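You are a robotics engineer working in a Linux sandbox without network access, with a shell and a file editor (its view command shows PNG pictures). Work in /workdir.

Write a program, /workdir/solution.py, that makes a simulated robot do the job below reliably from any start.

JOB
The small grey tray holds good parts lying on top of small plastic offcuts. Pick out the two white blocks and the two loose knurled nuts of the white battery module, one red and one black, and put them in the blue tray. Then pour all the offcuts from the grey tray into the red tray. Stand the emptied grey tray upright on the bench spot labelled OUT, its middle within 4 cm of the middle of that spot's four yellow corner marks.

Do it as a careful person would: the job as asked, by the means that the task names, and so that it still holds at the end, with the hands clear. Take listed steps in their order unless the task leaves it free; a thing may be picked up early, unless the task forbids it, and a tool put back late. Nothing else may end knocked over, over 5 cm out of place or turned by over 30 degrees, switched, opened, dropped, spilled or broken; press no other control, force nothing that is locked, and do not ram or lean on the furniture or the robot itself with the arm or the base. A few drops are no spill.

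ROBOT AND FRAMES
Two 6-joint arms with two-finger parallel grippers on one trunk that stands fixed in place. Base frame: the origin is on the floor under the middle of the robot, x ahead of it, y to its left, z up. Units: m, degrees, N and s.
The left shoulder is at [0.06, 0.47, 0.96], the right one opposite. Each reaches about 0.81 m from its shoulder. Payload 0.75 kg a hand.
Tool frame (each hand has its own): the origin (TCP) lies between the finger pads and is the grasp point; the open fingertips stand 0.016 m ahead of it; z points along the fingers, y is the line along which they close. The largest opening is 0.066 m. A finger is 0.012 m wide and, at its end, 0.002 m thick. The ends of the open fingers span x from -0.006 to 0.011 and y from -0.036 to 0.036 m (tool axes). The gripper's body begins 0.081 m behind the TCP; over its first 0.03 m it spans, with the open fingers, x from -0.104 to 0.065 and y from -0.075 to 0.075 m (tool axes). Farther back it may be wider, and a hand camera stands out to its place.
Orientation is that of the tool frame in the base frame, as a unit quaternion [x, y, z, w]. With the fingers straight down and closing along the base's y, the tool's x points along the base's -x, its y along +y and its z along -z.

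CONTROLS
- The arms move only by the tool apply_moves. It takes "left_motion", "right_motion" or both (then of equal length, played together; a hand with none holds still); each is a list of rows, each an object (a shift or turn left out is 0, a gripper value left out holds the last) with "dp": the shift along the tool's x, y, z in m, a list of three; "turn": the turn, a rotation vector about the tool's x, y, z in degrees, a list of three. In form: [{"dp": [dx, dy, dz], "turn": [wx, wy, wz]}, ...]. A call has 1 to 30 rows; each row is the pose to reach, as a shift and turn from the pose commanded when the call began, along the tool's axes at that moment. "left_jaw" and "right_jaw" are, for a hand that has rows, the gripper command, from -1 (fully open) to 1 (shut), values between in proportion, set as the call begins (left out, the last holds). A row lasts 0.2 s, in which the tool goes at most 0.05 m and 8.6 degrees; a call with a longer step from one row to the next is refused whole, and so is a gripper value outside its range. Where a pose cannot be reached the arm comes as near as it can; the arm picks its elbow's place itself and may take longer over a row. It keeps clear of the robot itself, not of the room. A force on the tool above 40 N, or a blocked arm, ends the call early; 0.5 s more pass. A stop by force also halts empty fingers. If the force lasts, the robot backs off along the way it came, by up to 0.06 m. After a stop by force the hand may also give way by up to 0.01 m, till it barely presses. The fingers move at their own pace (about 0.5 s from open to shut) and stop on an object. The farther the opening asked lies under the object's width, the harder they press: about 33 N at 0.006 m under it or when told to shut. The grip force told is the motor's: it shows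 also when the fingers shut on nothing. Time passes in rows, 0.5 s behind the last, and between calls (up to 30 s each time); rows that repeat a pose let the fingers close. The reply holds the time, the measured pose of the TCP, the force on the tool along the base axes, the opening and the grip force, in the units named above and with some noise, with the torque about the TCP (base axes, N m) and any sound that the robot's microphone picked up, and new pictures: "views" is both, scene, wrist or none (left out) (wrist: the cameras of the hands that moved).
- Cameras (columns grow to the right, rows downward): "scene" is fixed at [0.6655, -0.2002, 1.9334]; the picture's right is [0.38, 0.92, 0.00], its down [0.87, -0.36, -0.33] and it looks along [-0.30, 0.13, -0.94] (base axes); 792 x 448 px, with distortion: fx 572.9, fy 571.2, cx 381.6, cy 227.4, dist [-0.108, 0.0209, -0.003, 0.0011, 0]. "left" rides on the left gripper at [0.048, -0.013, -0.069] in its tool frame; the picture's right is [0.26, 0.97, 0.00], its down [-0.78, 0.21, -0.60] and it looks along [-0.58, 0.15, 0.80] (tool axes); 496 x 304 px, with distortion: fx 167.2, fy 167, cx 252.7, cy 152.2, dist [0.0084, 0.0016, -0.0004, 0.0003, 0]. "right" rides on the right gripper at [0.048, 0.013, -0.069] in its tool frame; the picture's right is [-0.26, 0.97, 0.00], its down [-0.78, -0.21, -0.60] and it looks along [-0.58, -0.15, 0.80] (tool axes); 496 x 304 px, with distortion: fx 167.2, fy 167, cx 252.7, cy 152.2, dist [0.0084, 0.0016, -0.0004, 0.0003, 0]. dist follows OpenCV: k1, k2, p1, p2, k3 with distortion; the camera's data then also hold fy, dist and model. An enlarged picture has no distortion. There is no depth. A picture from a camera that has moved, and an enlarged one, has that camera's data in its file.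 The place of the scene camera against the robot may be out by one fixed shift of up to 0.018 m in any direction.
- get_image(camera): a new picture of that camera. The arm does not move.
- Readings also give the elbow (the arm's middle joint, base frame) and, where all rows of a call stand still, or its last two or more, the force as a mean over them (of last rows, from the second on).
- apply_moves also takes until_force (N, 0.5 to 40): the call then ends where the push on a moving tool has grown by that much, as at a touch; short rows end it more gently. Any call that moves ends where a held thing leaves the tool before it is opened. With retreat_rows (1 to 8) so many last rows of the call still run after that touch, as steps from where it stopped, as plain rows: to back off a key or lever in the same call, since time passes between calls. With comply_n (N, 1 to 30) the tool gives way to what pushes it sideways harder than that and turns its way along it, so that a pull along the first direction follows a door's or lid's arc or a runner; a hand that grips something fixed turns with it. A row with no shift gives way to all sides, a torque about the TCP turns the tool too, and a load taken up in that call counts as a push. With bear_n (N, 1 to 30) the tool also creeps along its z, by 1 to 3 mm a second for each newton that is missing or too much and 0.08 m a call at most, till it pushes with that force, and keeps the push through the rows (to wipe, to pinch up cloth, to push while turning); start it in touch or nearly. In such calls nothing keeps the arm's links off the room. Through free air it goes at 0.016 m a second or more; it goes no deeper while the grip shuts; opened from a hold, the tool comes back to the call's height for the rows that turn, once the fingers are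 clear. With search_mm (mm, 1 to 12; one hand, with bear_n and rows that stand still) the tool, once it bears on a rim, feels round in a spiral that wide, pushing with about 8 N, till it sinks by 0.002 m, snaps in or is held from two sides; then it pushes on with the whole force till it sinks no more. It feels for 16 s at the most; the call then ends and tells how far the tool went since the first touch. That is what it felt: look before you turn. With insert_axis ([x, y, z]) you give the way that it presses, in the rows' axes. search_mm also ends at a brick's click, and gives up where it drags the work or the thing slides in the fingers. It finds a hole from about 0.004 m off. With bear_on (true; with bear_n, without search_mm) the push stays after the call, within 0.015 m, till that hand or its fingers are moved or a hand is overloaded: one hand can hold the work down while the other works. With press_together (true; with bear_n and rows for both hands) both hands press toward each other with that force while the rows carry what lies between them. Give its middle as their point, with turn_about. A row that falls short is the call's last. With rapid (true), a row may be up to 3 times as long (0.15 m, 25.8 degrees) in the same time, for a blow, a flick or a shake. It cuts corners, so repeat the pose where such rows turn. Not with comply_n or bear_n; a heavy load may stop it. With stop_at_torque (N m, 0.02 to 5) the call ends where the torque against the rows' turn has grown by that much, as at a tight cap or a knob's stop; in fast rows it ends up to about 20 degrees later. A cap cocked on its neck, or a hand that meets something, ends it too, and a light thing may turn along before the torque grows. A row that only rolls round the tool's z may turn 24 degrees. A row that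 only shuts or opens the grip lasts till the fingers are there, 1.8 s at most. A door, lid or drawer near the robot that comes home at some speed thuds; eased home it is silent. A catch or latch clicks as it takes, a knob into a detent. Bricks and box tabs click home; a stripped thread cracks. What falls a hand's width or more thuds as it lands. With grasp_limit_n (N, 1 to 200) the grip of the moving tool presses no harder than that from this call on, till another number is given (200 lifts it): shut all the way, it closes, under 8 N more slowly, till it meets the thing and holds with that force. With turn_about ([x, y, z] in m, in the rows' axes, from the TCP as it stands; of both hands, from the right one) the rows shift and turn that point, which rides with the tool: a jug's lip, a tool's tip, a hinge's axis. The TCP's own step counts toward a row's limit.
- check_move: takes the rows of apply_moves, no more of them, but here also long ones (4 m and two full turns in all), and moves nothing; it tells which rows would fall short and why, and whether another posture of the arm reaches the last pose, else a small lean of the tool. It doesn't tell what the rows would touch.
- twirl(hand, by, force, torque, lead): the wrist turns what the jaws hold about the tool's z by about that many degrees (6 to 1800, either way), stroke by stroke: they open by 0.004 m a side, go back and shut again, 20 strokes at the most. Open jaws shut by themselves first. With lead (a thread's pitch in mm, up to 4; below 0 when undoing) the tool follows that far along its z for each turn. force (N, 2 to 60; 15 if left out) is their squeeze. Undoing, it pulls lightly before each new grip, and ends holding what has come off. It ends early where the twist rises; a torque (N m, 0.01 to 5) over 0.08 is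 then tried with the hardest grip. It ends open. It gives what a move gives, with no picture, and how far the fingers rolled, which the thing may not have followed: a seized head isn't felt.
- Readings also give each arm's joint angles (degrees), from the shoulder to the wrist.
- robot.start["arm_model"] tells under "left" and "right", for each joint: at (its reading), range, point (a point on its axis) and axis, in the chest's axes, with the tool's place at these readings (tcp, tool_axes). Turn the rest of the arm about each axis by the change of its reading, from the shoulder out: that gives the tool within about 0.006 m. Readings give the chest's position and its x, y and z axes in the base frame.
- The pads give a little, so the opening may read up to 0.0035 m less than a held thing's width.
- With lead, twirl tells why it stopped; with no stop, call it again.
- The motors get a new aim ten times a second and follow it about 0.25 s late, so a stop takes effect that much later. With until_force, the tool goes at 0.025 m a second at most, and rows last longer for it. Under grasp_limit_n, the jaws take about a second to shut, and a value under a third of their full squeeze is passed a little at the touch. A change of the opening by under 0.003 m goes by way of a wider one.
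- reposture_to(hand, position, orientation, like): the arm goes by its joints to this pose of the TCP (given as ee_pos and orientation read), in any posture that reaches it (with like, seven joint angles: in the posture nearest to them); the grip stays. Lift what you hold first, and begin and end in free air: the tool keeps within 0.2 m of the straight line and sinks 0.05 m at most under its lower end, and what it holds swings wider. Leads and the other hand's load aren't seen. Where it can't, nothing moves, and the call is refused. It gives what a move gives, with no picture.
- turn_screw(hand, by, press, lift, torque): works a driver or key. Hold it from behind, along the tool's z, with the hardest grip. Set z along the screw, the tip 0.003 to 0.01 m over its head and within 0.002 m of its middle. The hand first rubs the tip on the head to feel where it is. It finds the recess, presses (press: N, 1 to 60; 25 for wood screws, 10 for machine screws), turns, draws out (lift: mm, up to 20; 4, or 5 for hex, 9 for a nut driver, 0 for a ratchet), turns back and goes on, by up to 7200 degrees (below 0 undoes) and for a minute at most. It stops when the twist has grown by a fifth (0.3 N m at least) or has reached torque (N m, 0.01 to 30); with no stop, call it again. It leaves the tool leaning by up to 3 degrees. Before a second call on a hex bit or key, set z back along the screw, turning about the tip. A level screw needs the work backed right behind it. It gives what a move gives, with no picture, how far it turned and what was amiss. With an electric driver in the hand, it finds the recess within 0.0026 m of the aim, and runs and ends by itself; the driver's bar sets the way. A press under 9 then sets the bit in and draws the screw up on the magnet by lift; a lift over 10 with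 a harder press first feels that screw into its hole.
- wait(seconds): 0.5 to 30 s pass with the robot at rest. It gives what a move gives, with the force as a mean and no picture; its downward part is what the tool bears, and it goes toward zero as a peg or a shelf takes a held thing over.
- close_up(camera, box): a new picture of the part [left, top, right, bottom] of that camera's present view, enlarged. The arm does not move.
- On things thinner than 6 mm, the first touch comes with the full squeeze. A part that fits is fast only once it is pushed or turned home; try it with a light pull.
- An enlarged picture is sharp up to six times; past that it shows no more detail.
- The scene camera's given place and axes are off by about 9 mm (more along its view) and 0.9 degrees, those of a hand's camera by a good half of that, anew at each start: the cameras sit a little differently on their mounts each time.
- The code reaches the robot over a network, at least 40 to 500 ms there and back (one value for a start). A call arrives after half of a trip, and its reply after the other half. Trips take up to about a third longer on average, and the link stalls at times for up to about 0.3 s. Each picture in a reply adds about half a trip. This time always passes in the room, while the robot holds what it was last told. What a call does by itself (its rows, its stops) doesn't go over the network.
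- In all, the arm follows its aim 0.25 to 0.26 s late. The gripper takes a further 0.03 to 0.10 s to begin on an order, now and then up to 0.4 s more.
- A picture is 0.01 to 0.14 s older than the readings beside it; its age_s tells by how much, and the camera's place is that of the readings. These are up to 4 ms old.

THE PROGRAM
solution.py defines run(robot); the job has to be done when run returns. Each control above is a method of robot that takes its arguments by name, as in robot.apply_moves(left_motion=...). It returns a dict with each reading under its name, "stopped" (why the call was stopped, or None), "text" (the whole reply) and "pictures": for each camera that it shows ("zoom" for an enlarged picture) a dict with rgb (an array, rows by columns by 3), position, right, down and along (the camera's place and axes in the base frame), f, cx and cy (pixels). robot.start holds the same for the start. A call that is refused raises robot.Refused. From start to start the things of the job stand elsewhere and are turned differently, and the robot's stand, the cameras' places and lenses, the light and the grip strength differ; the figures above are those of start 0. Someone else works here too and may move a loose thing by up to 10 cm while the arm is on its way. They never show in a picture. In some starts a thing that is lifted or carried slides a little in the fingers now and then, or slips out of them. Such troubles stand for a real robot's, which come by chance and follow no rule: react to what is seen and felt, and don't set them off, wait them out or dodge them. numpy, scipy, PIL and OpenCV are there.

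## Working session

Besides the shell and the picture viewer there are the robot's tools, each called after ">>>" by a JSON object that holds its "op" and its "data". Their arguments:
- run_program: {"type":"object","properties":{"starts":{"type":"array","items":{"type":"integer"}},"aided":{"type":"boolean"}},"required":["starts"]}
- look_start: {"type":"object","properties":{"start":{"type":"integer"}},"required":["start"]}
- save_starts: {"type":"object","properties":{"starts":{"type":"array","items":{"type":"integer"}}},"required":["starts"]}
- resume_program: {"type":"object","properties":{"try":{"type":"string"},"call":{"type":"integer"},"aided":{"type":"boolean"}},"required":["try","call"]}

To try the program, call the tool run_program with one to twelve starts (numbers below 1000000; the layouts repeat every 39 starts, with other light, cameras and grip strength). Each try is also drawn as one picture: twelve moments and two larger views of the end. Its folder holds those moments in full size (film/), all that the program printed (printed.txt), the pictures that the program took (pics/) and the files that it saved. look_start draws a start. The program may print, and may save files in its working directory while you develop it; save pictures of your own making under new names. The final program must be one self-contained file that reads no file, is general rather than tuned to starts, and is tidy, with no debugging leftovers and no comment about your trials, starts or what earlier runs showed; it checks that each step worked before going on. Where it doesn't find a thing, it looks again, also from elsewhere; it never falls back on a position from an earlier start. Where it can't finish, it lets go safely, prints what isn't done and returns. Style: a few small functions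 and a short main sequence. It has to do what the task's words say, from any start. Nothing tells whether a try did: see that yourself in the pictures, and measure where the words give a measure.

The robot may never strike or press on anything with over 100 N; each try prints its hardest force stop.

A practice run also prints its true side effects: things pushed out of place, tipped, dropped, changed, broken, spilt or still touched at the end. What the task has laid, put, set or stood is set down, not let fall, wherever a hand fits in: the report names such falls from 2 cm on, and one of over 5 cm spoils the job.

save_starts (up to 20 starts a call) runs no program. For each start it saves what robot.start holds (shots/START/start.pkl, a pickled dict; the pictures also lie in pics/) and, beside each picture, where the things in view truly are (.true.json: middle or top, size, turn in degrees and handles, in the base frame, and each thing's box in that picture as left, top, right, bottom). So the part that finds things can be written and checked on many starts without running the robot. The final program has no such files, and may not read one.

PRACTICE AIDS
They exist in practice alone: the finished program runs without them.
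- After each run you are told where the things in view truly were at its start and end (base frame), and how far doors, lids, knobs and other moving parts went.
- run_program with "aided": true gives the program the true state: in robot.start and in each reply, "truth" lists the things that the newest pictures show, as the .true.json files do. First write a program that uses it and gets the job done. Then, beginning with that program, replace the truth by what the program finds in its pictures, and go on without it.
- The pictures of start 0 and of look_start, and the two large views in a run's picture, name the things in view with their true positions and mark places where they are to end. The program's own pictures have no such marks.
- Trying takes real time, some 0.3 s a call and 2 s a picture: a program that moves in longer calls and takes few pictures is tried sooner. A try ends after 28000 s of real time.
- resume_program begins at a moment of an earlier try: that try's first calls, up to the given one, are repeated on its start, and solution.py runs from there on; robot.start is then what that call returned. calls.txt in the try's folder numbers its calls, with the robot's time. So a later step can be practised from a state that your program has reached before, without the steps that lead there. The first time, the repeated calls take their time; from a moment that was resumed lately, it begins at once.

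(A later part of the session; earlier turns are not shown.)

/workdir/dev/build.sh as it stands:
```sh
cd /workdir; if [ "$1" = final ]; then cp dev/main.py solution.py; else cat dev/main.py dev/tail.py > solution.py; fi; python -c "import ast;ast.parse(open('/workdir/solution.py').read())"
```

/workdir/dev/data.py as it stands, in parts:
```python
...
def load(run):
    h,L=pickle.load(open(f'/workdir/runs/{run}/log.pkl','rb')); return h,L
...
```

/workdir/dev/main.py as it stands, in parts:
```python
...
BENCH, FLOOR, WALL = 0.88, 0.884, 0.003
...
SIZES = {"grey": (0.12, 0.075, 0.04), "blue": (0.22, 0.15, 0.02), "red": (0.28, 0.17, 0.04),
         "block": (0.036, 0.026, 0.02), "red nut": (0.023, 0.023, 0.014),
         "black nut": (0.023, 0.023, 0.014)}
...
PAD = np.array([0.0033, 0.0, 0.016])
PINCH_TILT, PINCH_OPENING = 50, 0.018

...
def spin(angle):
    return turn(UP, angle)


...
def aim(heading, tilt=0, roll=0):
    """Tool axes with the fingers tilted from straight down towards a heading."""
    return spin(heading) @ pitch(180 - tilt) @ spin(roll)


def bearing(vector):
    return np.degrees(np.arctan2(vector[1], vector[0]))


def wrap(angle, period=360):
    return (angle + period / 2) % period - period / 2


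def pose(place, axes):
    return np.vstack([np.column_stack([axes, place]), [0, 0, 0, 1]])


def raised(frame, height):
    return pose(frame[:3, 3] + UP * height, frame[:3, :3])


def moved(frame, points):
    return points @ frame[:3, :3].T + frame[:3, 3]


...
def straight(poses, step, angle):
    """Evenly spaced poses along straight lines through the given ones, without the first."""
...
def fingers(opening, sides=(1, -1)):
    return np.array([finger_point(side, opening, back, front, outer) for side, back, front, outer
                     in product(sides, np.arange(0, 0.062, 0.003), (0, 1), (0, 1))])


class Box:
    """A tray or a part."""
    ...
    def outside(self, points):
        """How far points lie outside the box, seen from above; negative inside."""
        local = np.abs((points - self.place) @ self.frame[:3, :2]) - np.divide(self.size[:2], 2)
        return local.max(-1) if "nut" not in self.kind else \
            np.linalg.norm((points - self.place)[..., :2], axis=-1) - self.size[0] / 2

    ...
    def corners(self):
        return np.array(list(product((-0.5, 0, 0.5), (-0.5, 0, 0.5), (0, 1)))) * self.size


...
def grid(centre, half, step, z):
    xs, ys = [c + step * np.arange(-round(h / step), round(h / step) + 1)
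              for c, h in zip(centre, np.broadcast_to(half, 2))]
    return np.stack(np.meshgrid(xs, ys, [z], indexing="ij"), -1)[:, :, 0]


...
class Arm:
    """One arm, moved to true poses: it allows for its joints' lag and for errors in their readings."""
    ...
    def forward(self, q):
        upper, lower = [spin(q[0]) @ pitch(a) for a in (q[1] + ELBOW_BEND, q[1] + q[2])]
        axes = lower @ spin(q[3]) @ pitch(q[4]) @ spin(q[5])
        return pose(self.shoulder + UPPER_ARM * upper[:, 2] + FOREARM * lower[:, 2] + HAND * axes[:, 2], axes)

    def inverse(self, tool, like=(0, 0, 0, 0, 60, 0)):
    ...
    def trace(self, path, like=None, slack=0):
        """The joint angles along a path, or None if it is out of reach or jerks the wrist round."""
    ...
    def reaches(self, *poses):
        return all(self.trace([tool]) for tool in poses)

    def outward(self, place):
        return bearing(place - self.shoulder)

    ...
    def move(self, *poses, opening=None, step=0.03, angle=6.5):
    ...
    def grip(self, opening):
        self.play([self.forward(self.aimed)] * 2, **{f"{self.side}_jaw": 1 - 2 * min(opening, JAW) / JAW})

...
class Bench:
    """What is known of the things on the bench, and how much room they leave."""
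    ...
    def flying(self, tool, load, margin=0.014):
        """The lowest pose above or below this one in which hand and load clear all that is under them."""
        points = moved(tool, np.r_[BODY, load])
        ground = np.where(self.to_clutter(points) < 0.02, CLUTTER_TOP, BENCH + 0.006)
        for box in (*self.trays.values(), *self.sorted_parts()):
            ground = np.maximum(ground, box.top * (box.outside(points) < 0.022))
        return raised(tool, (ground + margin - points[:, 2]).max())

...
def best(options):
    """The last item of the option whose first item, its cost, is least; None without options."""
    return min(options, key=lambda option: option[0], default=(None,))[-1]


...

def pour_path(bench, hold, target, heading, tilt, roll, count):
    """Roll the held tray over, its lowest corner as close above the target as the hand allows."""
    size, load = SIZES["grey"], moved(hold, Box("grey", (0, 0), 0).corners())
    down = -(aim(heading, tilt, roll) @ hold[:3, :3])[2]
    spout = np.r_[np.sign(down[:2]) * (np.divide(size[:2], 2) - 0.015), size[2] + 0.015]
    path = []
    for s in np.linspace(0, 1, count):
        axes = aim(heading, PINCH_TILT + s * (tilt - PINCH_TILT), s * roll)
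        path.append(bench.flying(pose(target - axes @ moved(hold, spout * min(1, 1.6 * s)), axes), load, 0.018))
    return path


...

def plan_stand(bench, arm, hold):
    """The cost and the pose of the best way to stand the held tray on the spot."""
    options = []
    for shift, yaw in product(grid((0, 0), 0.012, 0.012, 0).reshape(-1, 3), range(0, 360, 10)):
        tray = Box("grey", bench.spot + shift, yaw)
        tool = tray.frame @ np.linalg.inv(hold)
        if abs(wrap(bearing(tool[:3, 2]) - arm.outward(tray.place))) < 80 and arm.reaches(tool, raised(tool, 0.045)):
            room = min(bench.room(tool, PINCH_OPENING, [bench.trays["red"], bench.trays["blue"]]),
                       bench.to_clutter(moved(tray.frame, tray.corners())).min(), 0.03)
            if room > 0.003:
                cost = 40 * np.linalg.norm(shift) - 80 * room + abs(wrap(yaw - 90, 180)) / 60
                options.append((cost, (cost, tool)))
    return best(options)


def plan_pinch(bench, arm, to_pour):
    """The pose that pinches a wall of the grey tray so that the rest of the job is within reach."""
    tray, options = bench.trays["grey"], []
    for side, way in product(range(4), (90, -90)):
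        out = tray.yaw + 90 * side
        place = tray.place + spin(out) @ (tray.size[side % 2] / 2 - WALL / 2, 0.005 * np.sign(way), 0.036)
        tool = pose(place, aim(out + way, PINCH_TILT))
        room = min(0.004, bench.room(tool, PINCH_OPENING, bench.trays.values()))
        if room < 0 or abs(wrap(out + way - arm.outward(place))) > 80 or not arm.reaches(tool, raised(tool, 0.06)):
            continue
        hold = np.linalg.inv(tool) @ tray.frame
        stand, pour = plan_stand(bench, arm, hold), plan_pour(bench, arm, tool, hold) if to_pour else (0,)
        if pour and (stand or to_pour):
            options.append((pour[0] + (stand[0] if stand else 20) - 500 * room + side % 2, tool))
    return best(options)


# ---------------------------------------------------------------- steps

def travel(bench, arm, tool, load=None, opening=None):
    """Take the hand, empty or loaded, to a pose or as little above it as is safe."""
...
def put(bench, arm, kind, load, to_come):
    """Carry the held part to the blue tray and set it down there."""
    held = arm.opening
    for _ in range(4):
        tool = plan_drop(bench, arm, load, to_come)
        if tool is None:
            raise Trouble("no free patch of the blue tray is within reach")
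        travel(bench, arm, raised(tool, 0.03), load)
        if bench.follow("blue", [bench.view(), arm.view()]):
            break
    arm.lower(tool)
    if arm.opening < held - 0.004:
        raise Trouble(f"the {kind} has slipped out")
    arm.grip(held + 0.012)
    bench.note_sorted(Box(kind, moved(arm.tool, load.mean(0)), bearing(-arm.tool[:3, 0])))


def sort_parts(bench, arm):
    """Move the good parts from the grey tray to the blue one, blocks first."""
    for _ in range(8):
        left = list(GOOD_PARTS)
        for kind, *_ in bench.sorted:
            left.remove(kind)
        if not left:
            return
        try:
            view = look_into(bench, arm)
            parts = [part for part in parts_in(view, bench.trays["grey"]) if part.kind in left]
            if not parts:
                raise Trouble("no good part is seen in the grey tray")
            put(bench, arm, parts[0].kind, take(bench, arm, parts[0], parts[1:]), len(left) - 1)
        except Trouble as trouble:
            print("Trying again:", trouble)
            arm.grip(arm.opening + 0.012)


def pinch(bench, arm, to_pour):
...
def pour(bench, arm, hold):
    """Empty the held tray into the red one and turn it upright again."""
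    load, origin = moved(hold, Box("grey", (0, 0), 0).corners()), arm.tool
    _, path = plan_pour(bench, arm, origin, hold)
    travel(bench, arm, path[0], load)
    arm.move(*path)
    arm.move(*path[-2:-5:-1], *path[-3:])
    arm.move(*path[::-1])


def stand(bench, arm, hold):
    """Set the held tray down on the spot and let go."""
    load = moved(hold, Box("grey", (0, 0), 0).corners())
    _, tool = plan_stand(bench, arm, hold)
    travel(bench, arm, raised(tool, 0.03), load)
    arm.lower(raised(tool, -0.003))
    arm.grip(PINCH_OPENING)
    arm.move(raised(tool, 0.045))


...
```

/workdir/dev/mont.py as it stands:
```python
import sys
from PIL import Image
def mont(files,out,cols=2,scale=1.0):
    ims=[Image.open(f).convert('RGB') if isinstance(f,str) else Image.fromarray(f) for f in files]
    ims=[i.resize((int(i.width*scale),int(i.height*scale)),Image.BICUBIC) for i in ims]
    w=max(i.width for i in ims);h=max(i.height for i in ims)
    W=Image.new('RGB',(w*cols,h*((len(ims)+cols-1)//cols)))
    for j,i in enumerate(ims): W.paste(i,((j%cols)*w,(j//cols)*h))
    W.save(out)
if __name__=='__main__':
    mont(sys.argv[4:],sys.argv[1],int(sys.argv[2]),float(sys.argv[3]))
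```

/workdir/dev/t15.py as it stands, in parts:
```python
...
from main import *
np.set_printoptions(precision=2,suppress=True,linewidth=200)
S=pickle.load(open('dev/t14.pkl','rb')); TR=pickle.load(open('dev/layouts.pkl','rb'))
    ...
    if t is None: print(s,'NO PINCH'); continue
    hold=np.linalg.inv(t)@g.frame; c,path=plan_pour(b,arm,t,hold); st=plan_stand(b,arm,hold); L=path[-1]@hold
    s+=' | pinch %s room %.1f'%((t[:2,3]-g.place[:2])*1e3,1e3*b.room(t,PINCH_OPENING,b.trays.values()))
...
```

```bash
cd /workdir; tail -14 runs/011_start1/log.txt | cut -c1-120; echo; sed -n '17,200p' runs/011_start3/log.txt | grep -v 'fit_tray\|find_parts' | cut -c1-120
```

```text
#71 102s fit_tray grey[418.6  97.9]90 off [ 0.6  0.7 -1.8 -1.7  2.5 -0.3] 
#72 104s move [423.2 156.4 923. ] h0 t50 err [-1.3 -0.2 -0.6] [ 0.4 -0.1  0.1] F[ 0 -2  5] w17.9 
#73 105s move [423.2 156.4 916. ] h0 t50 err [-0.7  0.4 -2.5] [-0.1  0.4  0.5] F[-3  4  3] w17.9 
#74 106s grip 0.0 -> 1.9 [422.9 156.7 913.7] h0 t50 
#75 110s move [407.6 416.6 971.9] h13 t50 err [-0.8 -0.7  7.3] [ 0.1 -0.8 -0.8] F[12 -7 -1] w1.9 
#77 116s move [ 411.7  294.1 1053.6] h-17 t102 err [1.7 0.7 1.3] [ 0.4  0.4 -0.3] F[-5  9  4] w1.9 
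#78 119s move [ 411.7  294.1 1053.6] h-17 t102 err [-0.7 -0.9  0.4] [-0.3 -0.2 -0.1] F[-4  9  4] w1.9 
#80 126s move [407.6 416.6 971.9] h13 t50 err [-0.5  0.1  0.5] [ 0.1 -0.2 -0.1] F[-1 -2  4] w1.9 
#81 129s move [630.7 192.8 943.7] h-0 t50 err [-0.8  0.9 -3.9] [-0.4  0.7  0.3] F[-14  10  -1] w1.9 
#82 130s move [630.7 192.8 917.7] h-0 t50 err [ 0.  -0.8 -0.3] [ 0.1 -0.1 -0. ] F[ 2 -2  4] w1.9 
#83 131s move [630.7 192.8 910.7] h-0 t50 err [ 0.9 -1.3  4.3] [ 0.3 -0.7 -0. ] F[ 2 -2  7] w1.9 
#84 132s grip 18.0 -> 17.9 [631.5 191.6 913.9] h-0 t50 
#85 134s move [630.7 192.8 958.7] h-0 t50 err [-0.7 -0.3 -4.5] [-0.2  0.4  0.1] F[ 1 -1 -8] w17.9 
#86 136s jump [ 250.  620. 1150.] h38 t0 err [-3.2 -2.9  5.9] [ 0.1 -1.6  0.1] F[9 7 7] 

#13 14s plan_grasp [ 422.4 -132.2  912.5] h90 t0 o34 
#14 18s move [ 422.4 -132.2  950. ] h90 t0 err [ 0.7  0.2 -0.1] [ 0.1 -0.1 -0. ] F[17 16  2] w34.1 
#16 19s move [ 421.1 -129.6  919.5] h90 t0 err [-0.6  0.4  0.6] [ 0.1 -0.4 -0.1] F[3 2 5] w34.1 
#17 20s move [ 421.1 -129.6  912.5] h90 t0 err [-0.  -0.7  0. ] [-0.   0.4  0.1] F[3 1 5] w34.1 
#18 21s grip 0.0 -> 25.0 [ 421.1 -130.2  912.1] h90 t0 
#18 21s plan_drop [ 416.6 -391.2  907.2] h12 t0 
#19 25s move [ 416.6 -391.2  937.2] h12 t0 err [1.  0.4 5. ] [-0.1 -0.6 -0.2] F[15  4  0] w24.7 
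#21 25s follow True blue[ 420. -438.]90 
#22 26s move [ 416.6 -391.2  914.2] h12 t0 err [ 0.8 -1.  -0.1] [-0.1  0.1  0.5] F[1 1 6] w24.7 
#23 27s move [ 416.6 -391.2  907.2] h12 t0 err [-0.3 -1.1  1. ] [-0.2 -0.1 -0.2] F[ 7  0 14] w24.7 
#24 29s grip 37.0 -> 36.9 [ 415.4 -390.9  906.7] h13 t0 
#25 32s move [423.1 -97.7 980. ] h1 t0 err [-2.2 -1.1 -1.2] [-0.1  0.1 -0.1] F[-15 -16  -6] w65.8 
#27 32s plan_grasp [418.3 -64.5 912.5] h94 t0 o34 
#29 37s move [418.3 -64.5 950. ] h94 t0 err [ 0.6  1.6 -0.6] [0.2 0.1 0.2] F[-11 -14  -2] w33.8 
#31 38s move [420.1 -64.8 919.5] h94 t0 err [-2.  -0.7 -2.2] [-0.3  0.5 -0.2] F[2 2 6] w33.8 
#32 39s move [420.1 -64.8 912.5] h94 t0 err [ 1.3 -1.  -0.2] [-0.2 -0.1 -0.1] F[1 4 5] w33.8 
#33 40s grip 0.0 -> 25.0 [421.4 -65.7 911.9] h95 t0 
#33 40s plan_drop [ 462.6 -398.6  907. ] h10 t0 
#35 45s move [ 462.6 -398.6  941. ] h10 t0 err [-0.3  0.7  2.7] [-0.1 -0.7  0.2] F[16  4  0] w24.7 
#37 45s follow True blue[ 420. -438.]90 
#38 47s move [ 462.6 -398.6  914. ] h10 t0 err [-1.1 -1.1 -1.4] [-0.1  0.2 -0. ] F[2 0 8] w24.7 
#39 48s move [ 462.6 -398.6  907. ] h10 t0 err [ 0.7 -0.4  5.4] [ 0.2 -0.3  0.1] F[-2 -2 12] w24.7 
#40 49s grip 37.0 -> 36.9 [ 463.2 -398.9  907. ] h10 t0 
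#41 52s move [424.8 -98.6 980. ] h2 t0 err [-0.5 -0.1 -5.4] [0.1 0.4 0. ] F[-15 -16  -6] w65.8 
#43 52s plan_grasp [ 438.7 -100.6  907.9] h2 t10 o37 
#44 54s move [ 438.7 -100.6  951.2] h2 t10 err [-0.6  0.6 -2.8] [-0.   0.1  0.2] F[17 17  1] w36.9 
#46 56s move [ 440.  -100.7  914.9] h2 t10 err [1.  0.  1.3] [0.  0.2 0.2] F[2 4 5] w36.9 
#47 56s move [ 440.  -100.7  907.9] h2 t10 err [0.4 0.1 0.9] [ 0.2 -0.2 -0.3] F[3 2 7] w36.7 
#48 58s grip 0.0 -> 25.0 [ 440.1 -100.   908.6] h2 t10 
#48 58s plan_drop [ 376.  -358.3  910.3] h19 t30 
#49 61s move [ 376.  -358.3  941.7] h19 t30 err [3.  2.3 5.8] [ 0.1 -0.7 -0.1] F[11  5  1] w21.8 
#51 61s follow True blue[ 420. -438.]90 
#52 62s move [ 376.  -358.3  917.3] h19 t30 err [-0.8 -1.1 -2.1] [-0.   0.2  0.1] F[0 2 7] w21.8 
#53 64s move [ 376.  -358.3  910.3] h19 t30 err [ 0.4 -0.8  2.1] [ 0.1 -0.4  0.3] F[ 2 -2 10] w21.8 
#54 65s grip 37.0 -> 36.9 [ 375.  -358.9  910. ] h19 t30 
#55 68s move [425.4 -98.1 980. ] h2 t0 err [ 1.4 -0.3 -0.6] [-0.1  0.  -0.1] F[-14 -16  -6] w65.8 
#57 68s plan_grasp [ 409.9 -102.4  907.5] h2 t0 o37 
#58 70s move [ 409.9 -102.4  950. ] h2 t0 err [-1.6 -0.5 -4.7] [0.3 0.4 0.1] F[18 18  1] w36.9 
#60 71s move [ 412.4 -101.3  914.5] h2 t0 err [1.2 0.8 0.1] [-0.2 -0.3 -0.3] F[2 3 4] w36.9 
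#61 72s move [ 412.4 -101.3  907.5] h2 t0 err [-0.  -1.5  0.1] [ 0.1 -0.1 -0.1] F[3 5 7] w36.9 
#62 73s grip 0.0 -> 24.4 [ 412.3 -102.5  907.5] h1 t0 
#62 73s plan_drop [ 383.1 -425.4  904.5] h8 t0 
#64 78s move [ 383.1 -425.4  938.5] h8 t0 err [-1.4  0.1  5.6] [ 0.2 -0.6  0.1] F[14  3  2] w24.4 
#66 78s follow True blue[ 414. -420.]85 
#67 80s move [ 383.1 -425.4  911.5] h8 t0 err [ 0.6 -0.4 -1.8] [ 0.   0.4 -0.1] F[3 1 7] w24.4 
#68 80s move [ 383.1 -425.4  904.5] h8 t0 err [ 0.5 -0.1  0.1] [-0.3 -0.1  0.2] F[2 1 7] w22.9 
#69 82s grip 36.4 -> 36.9 [ 382.8 -425.2  903.8] h8 t0 
#70 86s move [425.8 -97.  980. ] h1 t0 err [ 2.4 -1.   1.4] [ 0.3 -0.2 -0.2] F[-16 -16  -6] w66.0 
#72 86s plan_pinch [425.5 -39.7 916. ] h1 t50 cpu 1.8
#73 90s move [425.5 -39.7 950.5] h1 t50 err [-2.8  0.8  0. ] [-0.2  0.7  0.5] F[1 3 6] w18.2 
#75 92s move [430.9 -39.7 923. ] h-1 t50 err [3.7 0.6 0.2] [-0.4 -0.1 -0.2] F[ -8 -15   0] w18.2 
#76 93s move [430.9 -39.7 916. ] h-1 t50 err [-1.8  1.5 -0.4] [-0.  -0.1  0.2] F[2 2 5] w18.2 
#77 94s grip 0.0 -> 1.8 [428.8 -38.7 915.3] h-1 t50 
#78 98s move [347.9 187.6 973.7] h77 t50 err [ 1.9 -1.1 -5.5] [ 0.4  0.8 -0.1] F[-14 -25  -3] w1.8 
#80 104s move [ 460.7  136.2 1053.6] h47 t102 err [ 2.4 -2.7  2.5] [-0.1 -0.5  0.5] F[-12 -13   3] w1.8 
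#81 106s move [ 460.7  136.2 1053.6] h47 t102 err [-1.1  1.6 -3. ] [-0.  -0.  -0.3] F[-15 -16   2] w1.8 
#83 113s move [347.9 187.6 973.7] h77 t50 err [-1.1  0.4 -1.7] [ 0.   0.4 -0.5] F[-13 -28  -4] w1.8 
#84 117s move [624.4 -15.2 945.3] h20 t50 err [-0.9  0.6  0.9] [-0.2 -0.   0. ] F[-22 -22  -3] w1.8 
#85 118s move [624.4 -15.2 919.3] h20 t50 err [ 0.9 -0.3  4. ] [-0.2 -0.5  0.1] F[10 11  9] w1.8 
#86 119s move [624.4 -15.2 912.3] h20 t50 err [ 1.6 -1.   8. ] [ 0.1 -0.8  0.2] F[-3 -2  9] w1.8 
#87 120s grip 18.0 -> 17.7 [625.3 -16.7 912.4] h20 t50 
#88 121s move [624.4 -15.2 960.3] h20 t50 err [ -1.9  -1.6 -12.4] [-0.1  0.9 -0.3] F[ 0  0 -8] w17.9 
#89 124s jump [ 250. -620. 1150.] h-38 t0 err [-1.   3.3  3.5] [-0.1 -0.9 -0.5] F[ 9 -6  8] 
```

View /workdir/runs/011_start3/film.png

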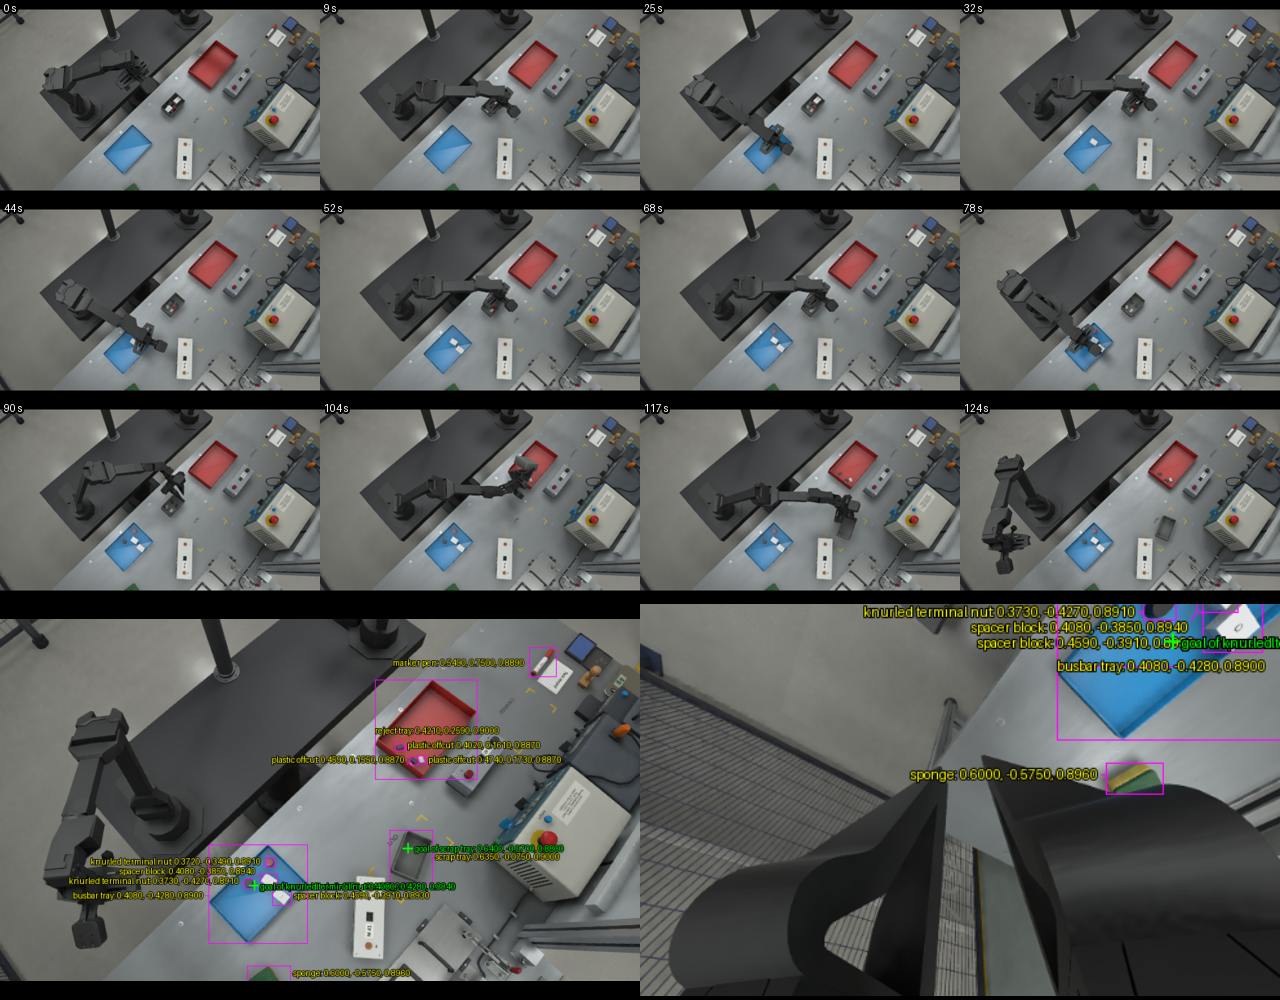

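```bash
cd /workdir; ls runs/011_start3/film; ls runs/011_start3/pics | grep png | tr '\n' ' '; python - <<'E'
import sys,glob; sys.path.insert(0,'dev')
from mont import mont; from PIL import Image; import numpy as np
f=sorted(glob.glob('runs/011_start3/film/*.png')); print(f)
ims=[np.array(Image.open(x).convert('RGB').crop((380,60,640,330)).resize((520,540),Image.BICUBIC)) for x in f[9:12]]
mont(ims,'dev/a.png',3,1)
E
```

```text
00_0s.png
01_9s.png
02_25s.png
03_32s.png
04_44s.png
05_52s.png
06_68s.png
07_78s.png
08_90s.png
09_104s.png
10_117s.png
11_124s.png
000_left.png 000_right.png 000_scene.png 003_scene.png 005_right.png 007_right.png 008_zoom.png 011_right.png 013_right.png 014_zoom.png 017_zoom.png 023_scene.png 024_right.png 030_right.png 031_zoom.png 035_zoom.png 042_scene.png 043_right.png 049_right.png 050_zoom.png 052_zoom.png 058_scene.png 059_right.png 065_right.png 066_zoom.png 068_zoom.png 075_scene.png 076_right.png 082_right.png 083_zoom.png 085_zoom.png ['runs/011_start3/film/00_0s.png', 'runs/011_start3/film/01_9s.png', 'runs/011_start3/film/02_25s.png', 'runs/011_start3/film/03_32s.png', 'runs/011_start3/film/04_44s.png', 'runs/011_start3/film/05_52s.png', 'runs/011_start3/film/06_68s.png', 'runs/011_start3/film/07_78s.png', 'runs/011_start3/film/08_90s.png', 'runs/011_start3/film/09_104s.png', 'runs/011_start3/film/10_117s.png', 'runs/011_start3/film/11_124s.png']
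```

View /workdir/dev/a.png

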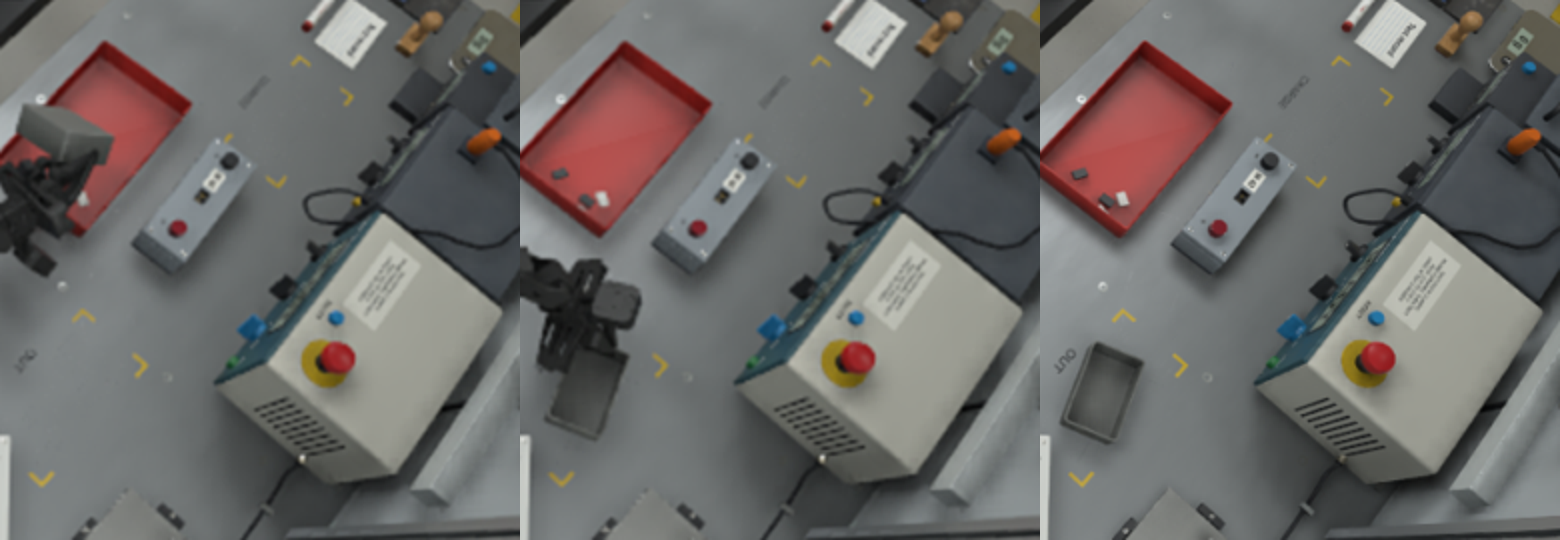

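```bash
cd /workdir; cat > dev/t19.py <<'E'
import sys,pickle,time; sys.path.insert(0,'/workdir/dev')
from main import *
np.set_printoptions(precision=0,suppress=True,linewidth=200)
S=pickle.load(open('dev/t14.pkl','rb')); TR=pickle.load(open('dev/layouts.pkl','rb'))
class Rb: pass
for i in map(int,sys.argv[1:]):
    r=Rb(); r.start=pickle.load(open(f'shots/{i}/start.pkl','rb')); b=bench=Bench(r); b.trays,b.spot,b.clutter=S[i]; b.clutter=b.clutter.astype('f4')
    tray=b.trays['grey']=Box('grey',TR[i%39]['scrap tray'][:2],90); arm=Arm(r,'left' if tray.place[1]>0 else 'right'); print(i,{k:np.array(v)*[1e3,1e3,1] for k,v in TR[i%39].items() if 'tray' in k})
    for side, way in product(range(4), (90, -90)):
        out = tray.yaw + 90 * side
        place = tray.place + spin(out) @ (tray.size[side % 2] / 2 - WALL / 2, 0.005 * np.sign(way), 0.036)
        tool = pose(place, aim(out + way, PINCH_TILT))
        if abs(wrap(out + way - arm.outward(place))) > 80: continue
        room = bench.room(tool, PINCH_OPENING, bench.trays.values()); hold = np.linalg.inv(tool) @ tray.frame; start=arm.inverse(tool)
        print(' out',wrap(out),'head',wrap(out+way),'room %.1f'%(room*1e3),'q',start,'stand',plan_stand(bench,arm,hold) is not None)
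        red=bench.trays['red']; sd=-np.sign(hold[1,3])
        for swing in (-60,-30,0,30,60):
            path=pour_path(bench,hold,red.place,arm.outward(red.place)+swing,102,sd*140,28); q=start; Q=[]
            for t in straight([tool,path[0]],.03,6)+path: q=arm.inverse(t,q); Q.append(q)
            Q=np.array(Q); print('    sw',swing,'min',Q.min(0),'max',Q.max(0),'step',abs(np.diff(Q,axis=0)).max(0)[3:])
E
python dev/t19.py 13 23
```

```text
13 {'busbar tray': array([ 386., -188., -163.]), 'scrap tray': array([420., 100.,  90.]), 'reject tray': array([412., 331., -77.])}
 out 90.0 head 0.0 room -1.3 q [ -56.   16.  112.   70.   43. -107.] stand True
    sw -60 min [ -53.   -0.  103.   74. -102. -105.] max [ 14.  13. 136. 125.  36.  95.] step [18.  9. 11.]
    sw -30 min [ -52.  -14.  118.   49.  -78. -134.] max [  7.  11. 156. 135.  35. 112.] step [53. 11. 44.]
    sw 0 min [ -52.  -21.  118. -203.    6. -106.] max [ -6.  11. 154.  79.  61. 336.] step [80.  8. 87.]
    sw 30 min [ -57.  -23.  116.   65.   30. -107.] max [-27.  13. 143. 116.  82.   1.] step [3. 4. 6.]
    sw 60 min [ -55.  -10.  108.   58.   46. -112.] max [-42.  18. 130.  98. 100.  14.] step [2. 3. 7.]
 out -180.0 head -90.0 room -6.1 q [-34.  19. 108. -68.  43. 104.] stand True
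    sw -60 min [-31.  -4. 112. -95.  44. -11.] max [ 15.  15. 132. -57. 103. 112.] step [2. 4. 7.]
    sw -30 min [ -32.  -20.  114. -118.   33.    2.] max [ 13.  14. 151. -66.  82. 105.] step [3. 4. 7.]
    sw 0 min [ -35.  -23.  113.  -78.    5. -326.] max [-14.  15. 158. 188.  57. 104.] step [44.  4. 47.]
    sw 30 min [ -54.  -13.  112.  -82.    2. -283.] max [-34.  16. 149. 121.  79. 104.] step [81.  5. 85.]
    sw 60 min [ -58.   -0.  110. -124. -104.  -97.] max [-34.  16. 129. -71.  38. 103.] step [20.  6. 15.]
 out -90.0 head 0.0 room 3.3 q [-64.  32.  85.  59.  53. -97.] stand True
    sw -60 min [ -62.  -10.   94.   31. -100. -194.] max [ 13.  26. 135. 122.  46. -32.] step [74. 10. 66.]
    sw -30 min [ -62.  -23.   96.   60.  -82. -180.] max [ 15.  25. 143. 130.  46. -64.] step [70. 12. 62.]
    sw 0 min [ -62.  -21.   93.   54.   13. -336.] max [ -0.  27. 156. 203.  62. -63.] step [12.  6. 17.]
    sw 30 min [ -62.  -19.   91.   60.   44. -287.] max [-39.  28. 154. 130.  72. -97.] step [3. 2. 8.]
    sw 60 min [ -62.    2.   88.   55.   55. -277.] max [-45.  30. 137.  94. 103. -99.] step [2. 2. 8.]
 out 0.0 head -90.0 room -6.1 q [-29.  28.  92. -61.  50.  99.] stand True
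    sw -60 min [-26.   6.  96. -94.  51. 101.] max [ 16.  25. 127. -56. 103. 272.] step [2. 3. 7.]
    sw -30 min [ -27.   -8.   98. -122.   41.   96.] max [ 12.  24. 151. -63.  83. 290.] step [3. 2. 8.]
    sw 0 min [ -28.  -23.   99. -188.    8.   48.] max [ -7.  24. 158. -42.  57. 326.] step [14.  4. 18.]
    sw 30 min [ -55.  -20.   98. -134.  -82.   50.] max [-27.  24. 151. -48.  45. 179.] step [86.  7. 82.]
    sw 60 min [ -57.   -5.   98. -123. -103.   68.] max [-29.  25. 132. -64.  44. 191.] step [40.  6. 35.]
23 {'busbar tray': array([ 501., -113.,  -50.]), 'scrap tray': array([470., 150.,  90.]), 'reject tray': array([414., 375.,  94.])}
 out 90.0 head 0.0 room -4.1 q [ -45.   15.  114.   74.   34. -103.] stand True
    sw -60 min [ -41.    1.  106.   78. -104. -101.] max [ 23.  12. 140. 125.  27. 103.] step [12.  9.  8.]
    sw -30 min [ -40.  -13.  120.   49.  -79. -131.] max [ 15.  10. 158. 132.  26. 114.] step [47. 11. 39.]
    sw 0 min [ -42.  -24.  119. -205.    5. -103.] max [  2.  11. 156.  81.  61. 338.] step [77.  7. 83.]
    sw 30 min [ -51.  -25.  118.   65.   30. -105.] max [-20.  12. 145. 115.  83.   0.] step [3. 4. 6.]
    sw 60 min [ -48.  -12.  110.   58.   38. -112.] max [-36.  17. 132.  97. 101.  14.] step [2. 4. 7.]
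 out -180.0 head -90.0 room -6.1 q [-25.  22. 103. -64.  51. 107.] stand True
    sw -60 min [-22.  -6. 108. -94.  51. -10.] max [ 24.  18. 134. -57. 103. 112.] step [2. 3. 7.]
    sw -30 min [ -23.  -22.  110. -117.   33.    1.] max [ 22.  16. 153. -66.  83. 107.] step [3. 4. 7.]
    sw 0 min [ -29.  -25.  109.  -77.    6. -327.] max [ -6.  18. 159. 189.  56. 106.] step [47.  4. 51.]
    sw 30 min [ -48.  -15.  108. -121.  -80. -102.] max [-24.  18. 151. -47.  46. 118.] step [74.  7. 70.]
    sw 60 min [ -52.   -2.  108. -135. -104. -100.] max [-24.  19. 130. -66.  46. 135.] step [51.  6. 46.]
 out -90.0 head 0.0 room 3.3 q [-55.  29.  90.  61.  46. -95.] stand True
    sw -60 min [ -53.  -12.   99.   49. -101. -194.] max [ 21.  23. 136. 122.  39. -50.] step [54. 10. 47.]
    sw -30 min [ -53.  -25.  100.   45.  -83. -180.] max [ 23.  23. 145. 123.  39. -47.] step [78. 12. 71.]
    sw 0 min [ -54.  -24.   98.   55.   14. -337.] max [  8.  24. 157. 205.  62. -63.] step [11.  6. 16.]
    sw 30 min [ -54.  -21.   95.   62.   44. -286.] max [-33.  26. 156. 129.  73. -97.] step [3. 2. 8.]
    sw 60 min [ -54.    3.   93.   55.   49. -281.] max [-38.  27. 139.  92. 104. -98.] step [2. 3. 8.]
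 out 0.0 head -90.0 room -5.2 q [-21.  32.  85. -58.  57. 100.] stand True
    sw -60 min [-18.   5.  90. -93.  57. 102.] max [ 24.  29. 129. -56. 104. 272.] step [2. 2. 7.]
    sw -30 min [ -19.  -10.   92. -121.   42.   97.] max [ 20.  27. 153. -60.  84. 289.] step [3. 3. 8.]
    sw 0 min [ -21.  -25.   93. -189.    8.   48.] max [  1.  27. 159. -43.  56. 327.] step [14.  4. 17.]
    sw 30 min [-50. -22.  92. -78.   3. -91.] max [-18.  28. 153. 116.  83. 100.] step [89.  5. 93.]
    sw 60 min [ -51.   -7.   92. -123. -103.   68.] max [-21.  28. 134. -61.  52. 190.] step [41.  6. 36.]
```

```bash
cd /workdir; python - <<'E'
s=open('/workdir/dev/main.py').read()
def rep(a,b,n=1):
    global s
    assert s.count(a)>=1,a
    s=s.replace(a,b)
rep("PINCH_TILT, PINCH_OPENING = 50, 0.018","PINCH_OPENING = 0.018")
a=s.index('def pour_path('); b=s.index('def plan_stand(')
s=s[:a]+'''def pour_path(bench, hold, target, heading, rise, roll, count):
    """Roll the held tray over, its lowest corner as close above the target as the hand allows."""
    size, load = SIZES["grey"], moved(hold, Box("grey", (0, 0), 0).corners())
    tilt = np.degrees(np.arccos(-hold[2, 2]))
    down = -(aim(heading, tilt + rise, roll) @ hold[:3, :3])[2]
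    spout = np.r_[np.sign(down[:2]) * (np.divide(size[:2], 2) - 0.015), size[2] + 0.03]
    path = []
    for s in np.linspace(0, 1, count):
        axes = aim(heading, tilt + s * rise, s * roll)
        path.append(bench.flying(pose(target - axes @ moved(hold, spout * min(1, 1.6 * s)), axes), load, 0.018))
    return path


def plan_pour(bench, arm, start, hold):
    """The cost and poses of the best pour into the red tray, from these joint angles with this hold."""
    red, tool, options = bench.trays["red"], arm.forward(start), {}
    side, steep = -np.sign(hold[1, 3]), 50 - np.degrees(np.arccos(-hold[2, 2]))
    targets = grid((0, 0), (0.08, 0.027), 0.027, 0).reshape(-1, 3)
    for local, swing, (rise, roll) in product(targets, range(-90, 91, 15), ((42, 155), (52, 140))):
        target = moved(red.frame, local)
        shape = (target, arm.outward(target) + swing, rise + 2 * steep, side * roll)
        first, last = pour_path(bench, hold, *shape, 2)
        if arm.reaches(first) and arm.trace([last], slack=1):
            fall = moved(last @ hold, Box("grey", (0, 0), 0).corners())[:, 2].min() - FLOOR
            around = abs(wrap(shape[1] - bearing(tool[:3, 2])))
            cost = 20 * fall + 25 * red.outside(target) + 4 * abs(local[0]) + around / 150
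            options.setdefault((swing, roll), []).append((cost, shape))
    cheapest = lambda group: sorted(group, key=lambda option: option[0])
    for cost, shape in cheapest(option for group in options.values() for option in cheapest(group)[:2]):
        path = pour_path(bench, hold, *shape, 28)
        if arm.trace(straight([tool, path[0]], 0.03, 6) + path, start):
            return cost, path
    return None


'''+s[b:]
a=s.index('def plan_pinch('); b=s.index('# ---------------------------------------------------------------- steps')
s=s[:a]+'''def plan_pinch(bench, arm, to_pour):
    """The pose that pinches a wall of the grey tray so that the rest of the job is within reach."""
    tray, options = bench.trays["grey"], []
    for side, way in product(range(4), (90, -90)):
        out = tray.yaw + 90 * side
        place = tray.place + spin(out) @ (tray.size[side % 2] / 2 - WALL / 2, 0.005 * np.sign(way), 0.036)
        tools = {tilt: pose(place, aim(out + way, tilt)) for tilt in (50, 43, 36)}
        rooms = {tilt: min(0.0025, bench.room(tool, PINCH_OPENING, bench.trays.values())) for tilt, tool in tools.items()}
        tilt = max(rooms, key=rooms.get)
        tool, hold = tools[tilt], np.linalg.inv(tools[tilt]) @ tray.frame
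        if rooms[tilt] < 0 or abs(wrap(out + way - arm.outward(place))) > 80 or not arm.reaches(tool, raised(tool, 0.06)):
            continue
        stand = plan_stand(bench, arm, hold)
        pour = plan_pour(bench, arm, arm.inverse(tool), hold) if to_pour else (0,)
        if pour and (stand or to_pour):
            options.append((pour[0] + (stand[0] if stand else 20) - 500 * rooms[tilt] + side % 2, tool))
    return best(options)


'''+s[b:]
rep("plan_pour(bench, arm, origin, hold)","plan_pour(bench, arm, arm.angles, hold)")
rep("load, origin = moved(hold, Box(\"grey\", (0, 0), 0).corners()), arm.tool","load = moved(hold, Box(\"grey\", (0, 0), 0).corners())")
rep('''bearing(-arm.tool[:3, 0])))
''','''bearing(-arm.tool[:3, 0])))
    arm.move(raised(arm.tool, 0.04))
''')
rep('''            arm.grip(arm.opening + 0.012)
''','''            arm.grip(arm.opening + 0.012)
            arm.move(raised(bench.flying(arm.tool, fingers(arm.opening)), 0.01))
''')
rep("arm.move(raised(tool, 0.045))","arm.move(raised(tool, 0.055))")
open('/workdir/dev/main.py','w').write(s)
E
sed -i 's/plan_pour(b,arm,t,hold)/plan_pour(b,arm,arm.inverse(t),hold)/; s/room %.1f.%((t\[:2,3\]-g.place\[:2\])\*1e3,/t%.0f room %.1f'"'"'%((t[:2,3]-g.place[:2])*1e3,np.degrees(np.arccos(-t[2,2])),/; s/precision=2/precision=0/; s/\*(i<2)/*0/' dev/t15.py; sh dev/build.sh; time python dev/t15.py
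```

```text
 0 l t20 t15 t20 t10 | pinch [ 5. 58.] t50 room 3.3 | pour c-0.2 head   12 tilt 102 tip 135 lip 0.975 | stand c-1.3 yaw 120 off 0 0.3 3.9s
 1 l t40 t35 t30 t45 | pinch [ 5. 58.] t50 room 3.3 | pour c-0.1 head  -55 tilt 102 tip 135 lip 0.966 | stand c-2.4 yaw 90 off 0 0.3 4.0s
 2 l t30 t25 t40 t20 | pinch [ 5. 58.] t50 room 3.3 | pour c0.0 head   17 tilt  92 tip 136 lip 0.974 | stand c-2.4 yaw 90 off 0 0.3 3.8s
 3 r t 0 t 0 t 0 t20 | pinch [ 5. 58.] t50 room 3.3 | pour c1.0 head   77 tilt 102 tip 135 lip 0.966 | stand c-1.7 yaw 130 off 0 0.4 2.5s
 4 l t35 t40 t30 t40 | pinch [ 5. 58.] t43 room 5.7 | pour c0.0 head    0 tilt 109 tip 137 lip 0.985 | stand c-2.2 yaw 80 off 0 0.3 4.0s
 5 l t30 t40 t30 t40 | pinch [ 5. 58.] t50 room 3.3 | pour c-0.3 head    6 tilt 102 tip 135 lip 0.975 | stand c-1.6 yaw 50 off 0 0.3 3.8s
 6 l t20 t20 t30 t10 | pinch [ 5. 58.] t50 room 3.3 | pour c-0.0 head   19 tilt 102 tip 135 lip 0.972 | stand c-2.2 yaw 80 off 0 0.4 3.6s
 7 r t 0 t 0 t 0 t 0 | pinch [  5. -58.] t50 room 3.3 | pour c-0.2 head   46 tilt 102 tip 135 lip 0.966 | stand c-2.4 yaw 90 off 0 0.3 2.7s
 8 l t20 t20 t30 t10 | pinch [ 5. 58.] t50 room 3.3 | pour c-0.1 head  -56 tilt 102 tip 135 lip 0.966 | stand c-2.4 yaw 90 off 0 0.4 4.0s
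 9 l t40 t30 t35 NONE | pinch [ 5. 58.] t50 room 3.3 | pour c-0.3 head   -1 tilt 102 tip 135 lip 0.975 | stand c-1.6 yaw 100 off 0 0.5 3.6s
10 l t40 t40 t30 t30 | pinch [ 5. 58.] t50 room 3.3 | pour c-0.0 head    7 tilt 102 tip 135 lip 0.975 | stand c-2.2 yaw 80 off 0 0.3 4.2s
11 l t35 t35 t50 t25 | pinch [ 5. 58.] t50 room 3.3 | pour c-0.1 head    9 tilt 102 tip 135 lip 0.975 | stand c-2.4 yaw 90 off 0 0.4 3.6s
12 l t15 t 5 t15 t 5 | pinch [ 5. 58.] t50 room 3.3 | pour c0.3 head   47 tilt 102 tip 135 lip 0.985 | stand c-2.4 yaw 90 off 0 0.3 4.0s
13 l t40 t30 t45 t35 | pinch [ 5. 58.] t36 room 2.2 | pour c0.6 head  -12 tilt 106 tip 137 lip 1.005 | stand c-2.1 yaw 110 off 0 0.3 3.2s
14 l t35 t30 t40 t25 | pinch [ 5. 58.] t50 room 3.3 | pour c0.0 head   14 tilt 102 tip 135 lip 0.975 | stand c-2.4 yaw 90 off 0 0.3 4.0s
15 l t30 t30 t40 t20 | pinch [ 5. 58.] t50 room 3.3 | pour c-0.4 head    4 tilt 102 tip 135 lip 0.966 | stand c-2.4 yaw 90 off 0 0.3 4.1s
16 l t35 t25 t40 t40 | pinch [ 5. 58.] t50 room 3.3 | pour c-0.0 head  -54 tilt 102 tip 135 lip 0.966 | stand c-2.2 yaw 80 off 0 0.4 3.9s
17 r t 0 t20 t35 t 0 | pinch [  5. -58.] t50 room 3.3 | pour c0.0 head   31 tilt  92 tip 136 lip 0.975 | stand c-2.4 yaw 90 off 0 0.4 3.0s
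18 l t10 t10 t10 t 5 | pinch [ 5. 58.] t50 room 3.3 | pour c0.0 head   18 tilt  92 tip 136 lip 0.975 | stand c-2.4 yaw 90 off 0 0.4 4.1s
19 l t30 t30 t40 t15 | pinch [ 5. 58.] t50 room 3.3 | pour c0.1 head   22 tilt  92 tip 136 lip 0.975 | stand c-2.4 yaw 90 off 0 0.4 4.1s
20 l t15 t15 t25 t 5 | pinch [ 5. 58.] t50 room 3.3 | pour c-0.1 head   20 tilt 102 tip 135 lip 0.966 | stand c-2.4 yaw 90 off 0 0.4 4.1s
21 l t35 t35 t45 t25 | pinch [ 5. 58.] t50 room 3.3 | pour c-0.2 head   14 tilt 102 tip 135 lip 0.966 | stand c-2.4 yaw 90 off 0 0.3 3.9s
22 l t45 t40 t35 t45 | pinch [ 5. 58.] t50 room 3.3 | pour c-0.1 head  -44 tilt 102 tip 135 lip 0.966 | stand c-2.4 yaw 90 off 0 0.3 4.5s
23 l t35 t25 t35 t20 | pinch [ 5. 58.] t43 room 5.3 | pour c0.2 head    9 tilt 109 tip 137 lip 0.985 | stand c-2.4 yaw 90 off 0 0.4 3.7s
24 l t35 t40 t25 t25 | pinch [ 5. 58.] t50 room 3.3 | pour c0.0 head   11 tilt  92 tip 136 lip 0.983 | stand c-2.4 yaw 90 off 0 0.3 4.1s
25 l t45 t40 t35 NONE | pinch [ 5. 58.] t50 room 3.3 | pour c-0.3 head   -0 tilt  92 tip 136 lip 0.975 | stand c-2.4 yaw 90 off 0 0.7 3.5s
26 l t30 t30 t40 t20 | pinch [ 5. 58.] t50 room 3.3 | pour c-0.3 head    3 tilt  92 tip 136 lip 0.975 | stand c-1.7 yaw 130 off 0 0.3 3.9s
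27 l t10 t15 t 0 t10 | pinch [ 5. 58.] t50 room 3.3 | pour c0.2 head   12 tilt  92 tip 136 lip 0.983 | stand c-2.4 yaw 90 off 0 0.4 4.3s
28 r t 0 t 0 t 0 t 5 | pinch [  5. -58.] t50 room 3.3 | pour c0.1 head   15 tilt  92 tip 136 lip 0.983 | stand c-2.4 yaw 90 off 0 0.4 3.2s
29 l t50 t45 NONE NONE | pinch [ 5. 58.] t36 room 4.0 | pour c0.7 head    4 tilt 116 tip 139 lip 1.023 | stand c-1.5 yaw 90 off 0 0.9 3.3s
30 l t40 t35 t50 t30 | pinch [ 5. 58.] t50 room 3.3 | pour c-0.1 head  -32 tilt  92 tip 136 lip 0.975 | stand c-2.4 yaw 90 off 0 0.4 4.2s
31 l t10 t 5 t15 t 0 | pinch [ 5. 58.] t36 room 3.0 | pour c0.3 head    7 tilt 116 tip 139 lip 0.997 | stand c-2.4 yaw 90 off 0 0.3 3.3s
32 l t15 t20 t20 t20 | pinch [ 5. 58.] t50 room 3.3 | pour c-0.0 head   25 tilt 102 tip 135 lip 0.975 | stand c-2.4 yaw 90 off 0 0.4 4.1s
33 l t20 t10 t20 t10 | pinch [ 5. 58.] t50 room 3.3 | pour c-0.2 head   41 tilt 102 tip 135 lip 0.966 | stand c-2.4 yaw 90 off 0 0.3 4.5s
34 l t30 t30 t40 t20 | pinch [ 5. 58.] t50 room 3.3 | pour c-0.3 head    3 tilt 102 tip 135 lip 0.966 | stand c-2.4 yaw 90 off 0 0.3 3.9s
35 l t15 t 5 t 0 t15 | pinch [ 5. 58.] t50 room 3.3 | pour c-0.1 head   20 tilt 102 tip 135 lip 0.966 | stand c-0.9 yaw 80 off 17 0.4 3.8s
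36 l t50 t25 t35 t40 | pinch [ 5. 58.] t50 room 3.3 | pour c-0.3 head    7 tilt 102 tip 135 lip 0.975 | stand c-1.9 yaw 120 off 0 0.3 3.9s
37 r t 0 t 0 t 0 t 0 | pinch [  5. -58.] t50 room 3.3 | pour c-0.0 head   15 tilt  92 tip 136 lip 0.983 | stand c-2.4 yaw 90 off 0 0.4 3.3s
38 r t 0 t 0 t 0 t 0 | pinch [  5. -58.] t50 room 3.3 | pour c0.7 head   31 tilt 102 tip 135 lip 1.002 | stand c-2.1 yaw 70 off 0 0.3 3.0s
real	2m42.226s
user	2m39.145s
sys	0m0.278s
```

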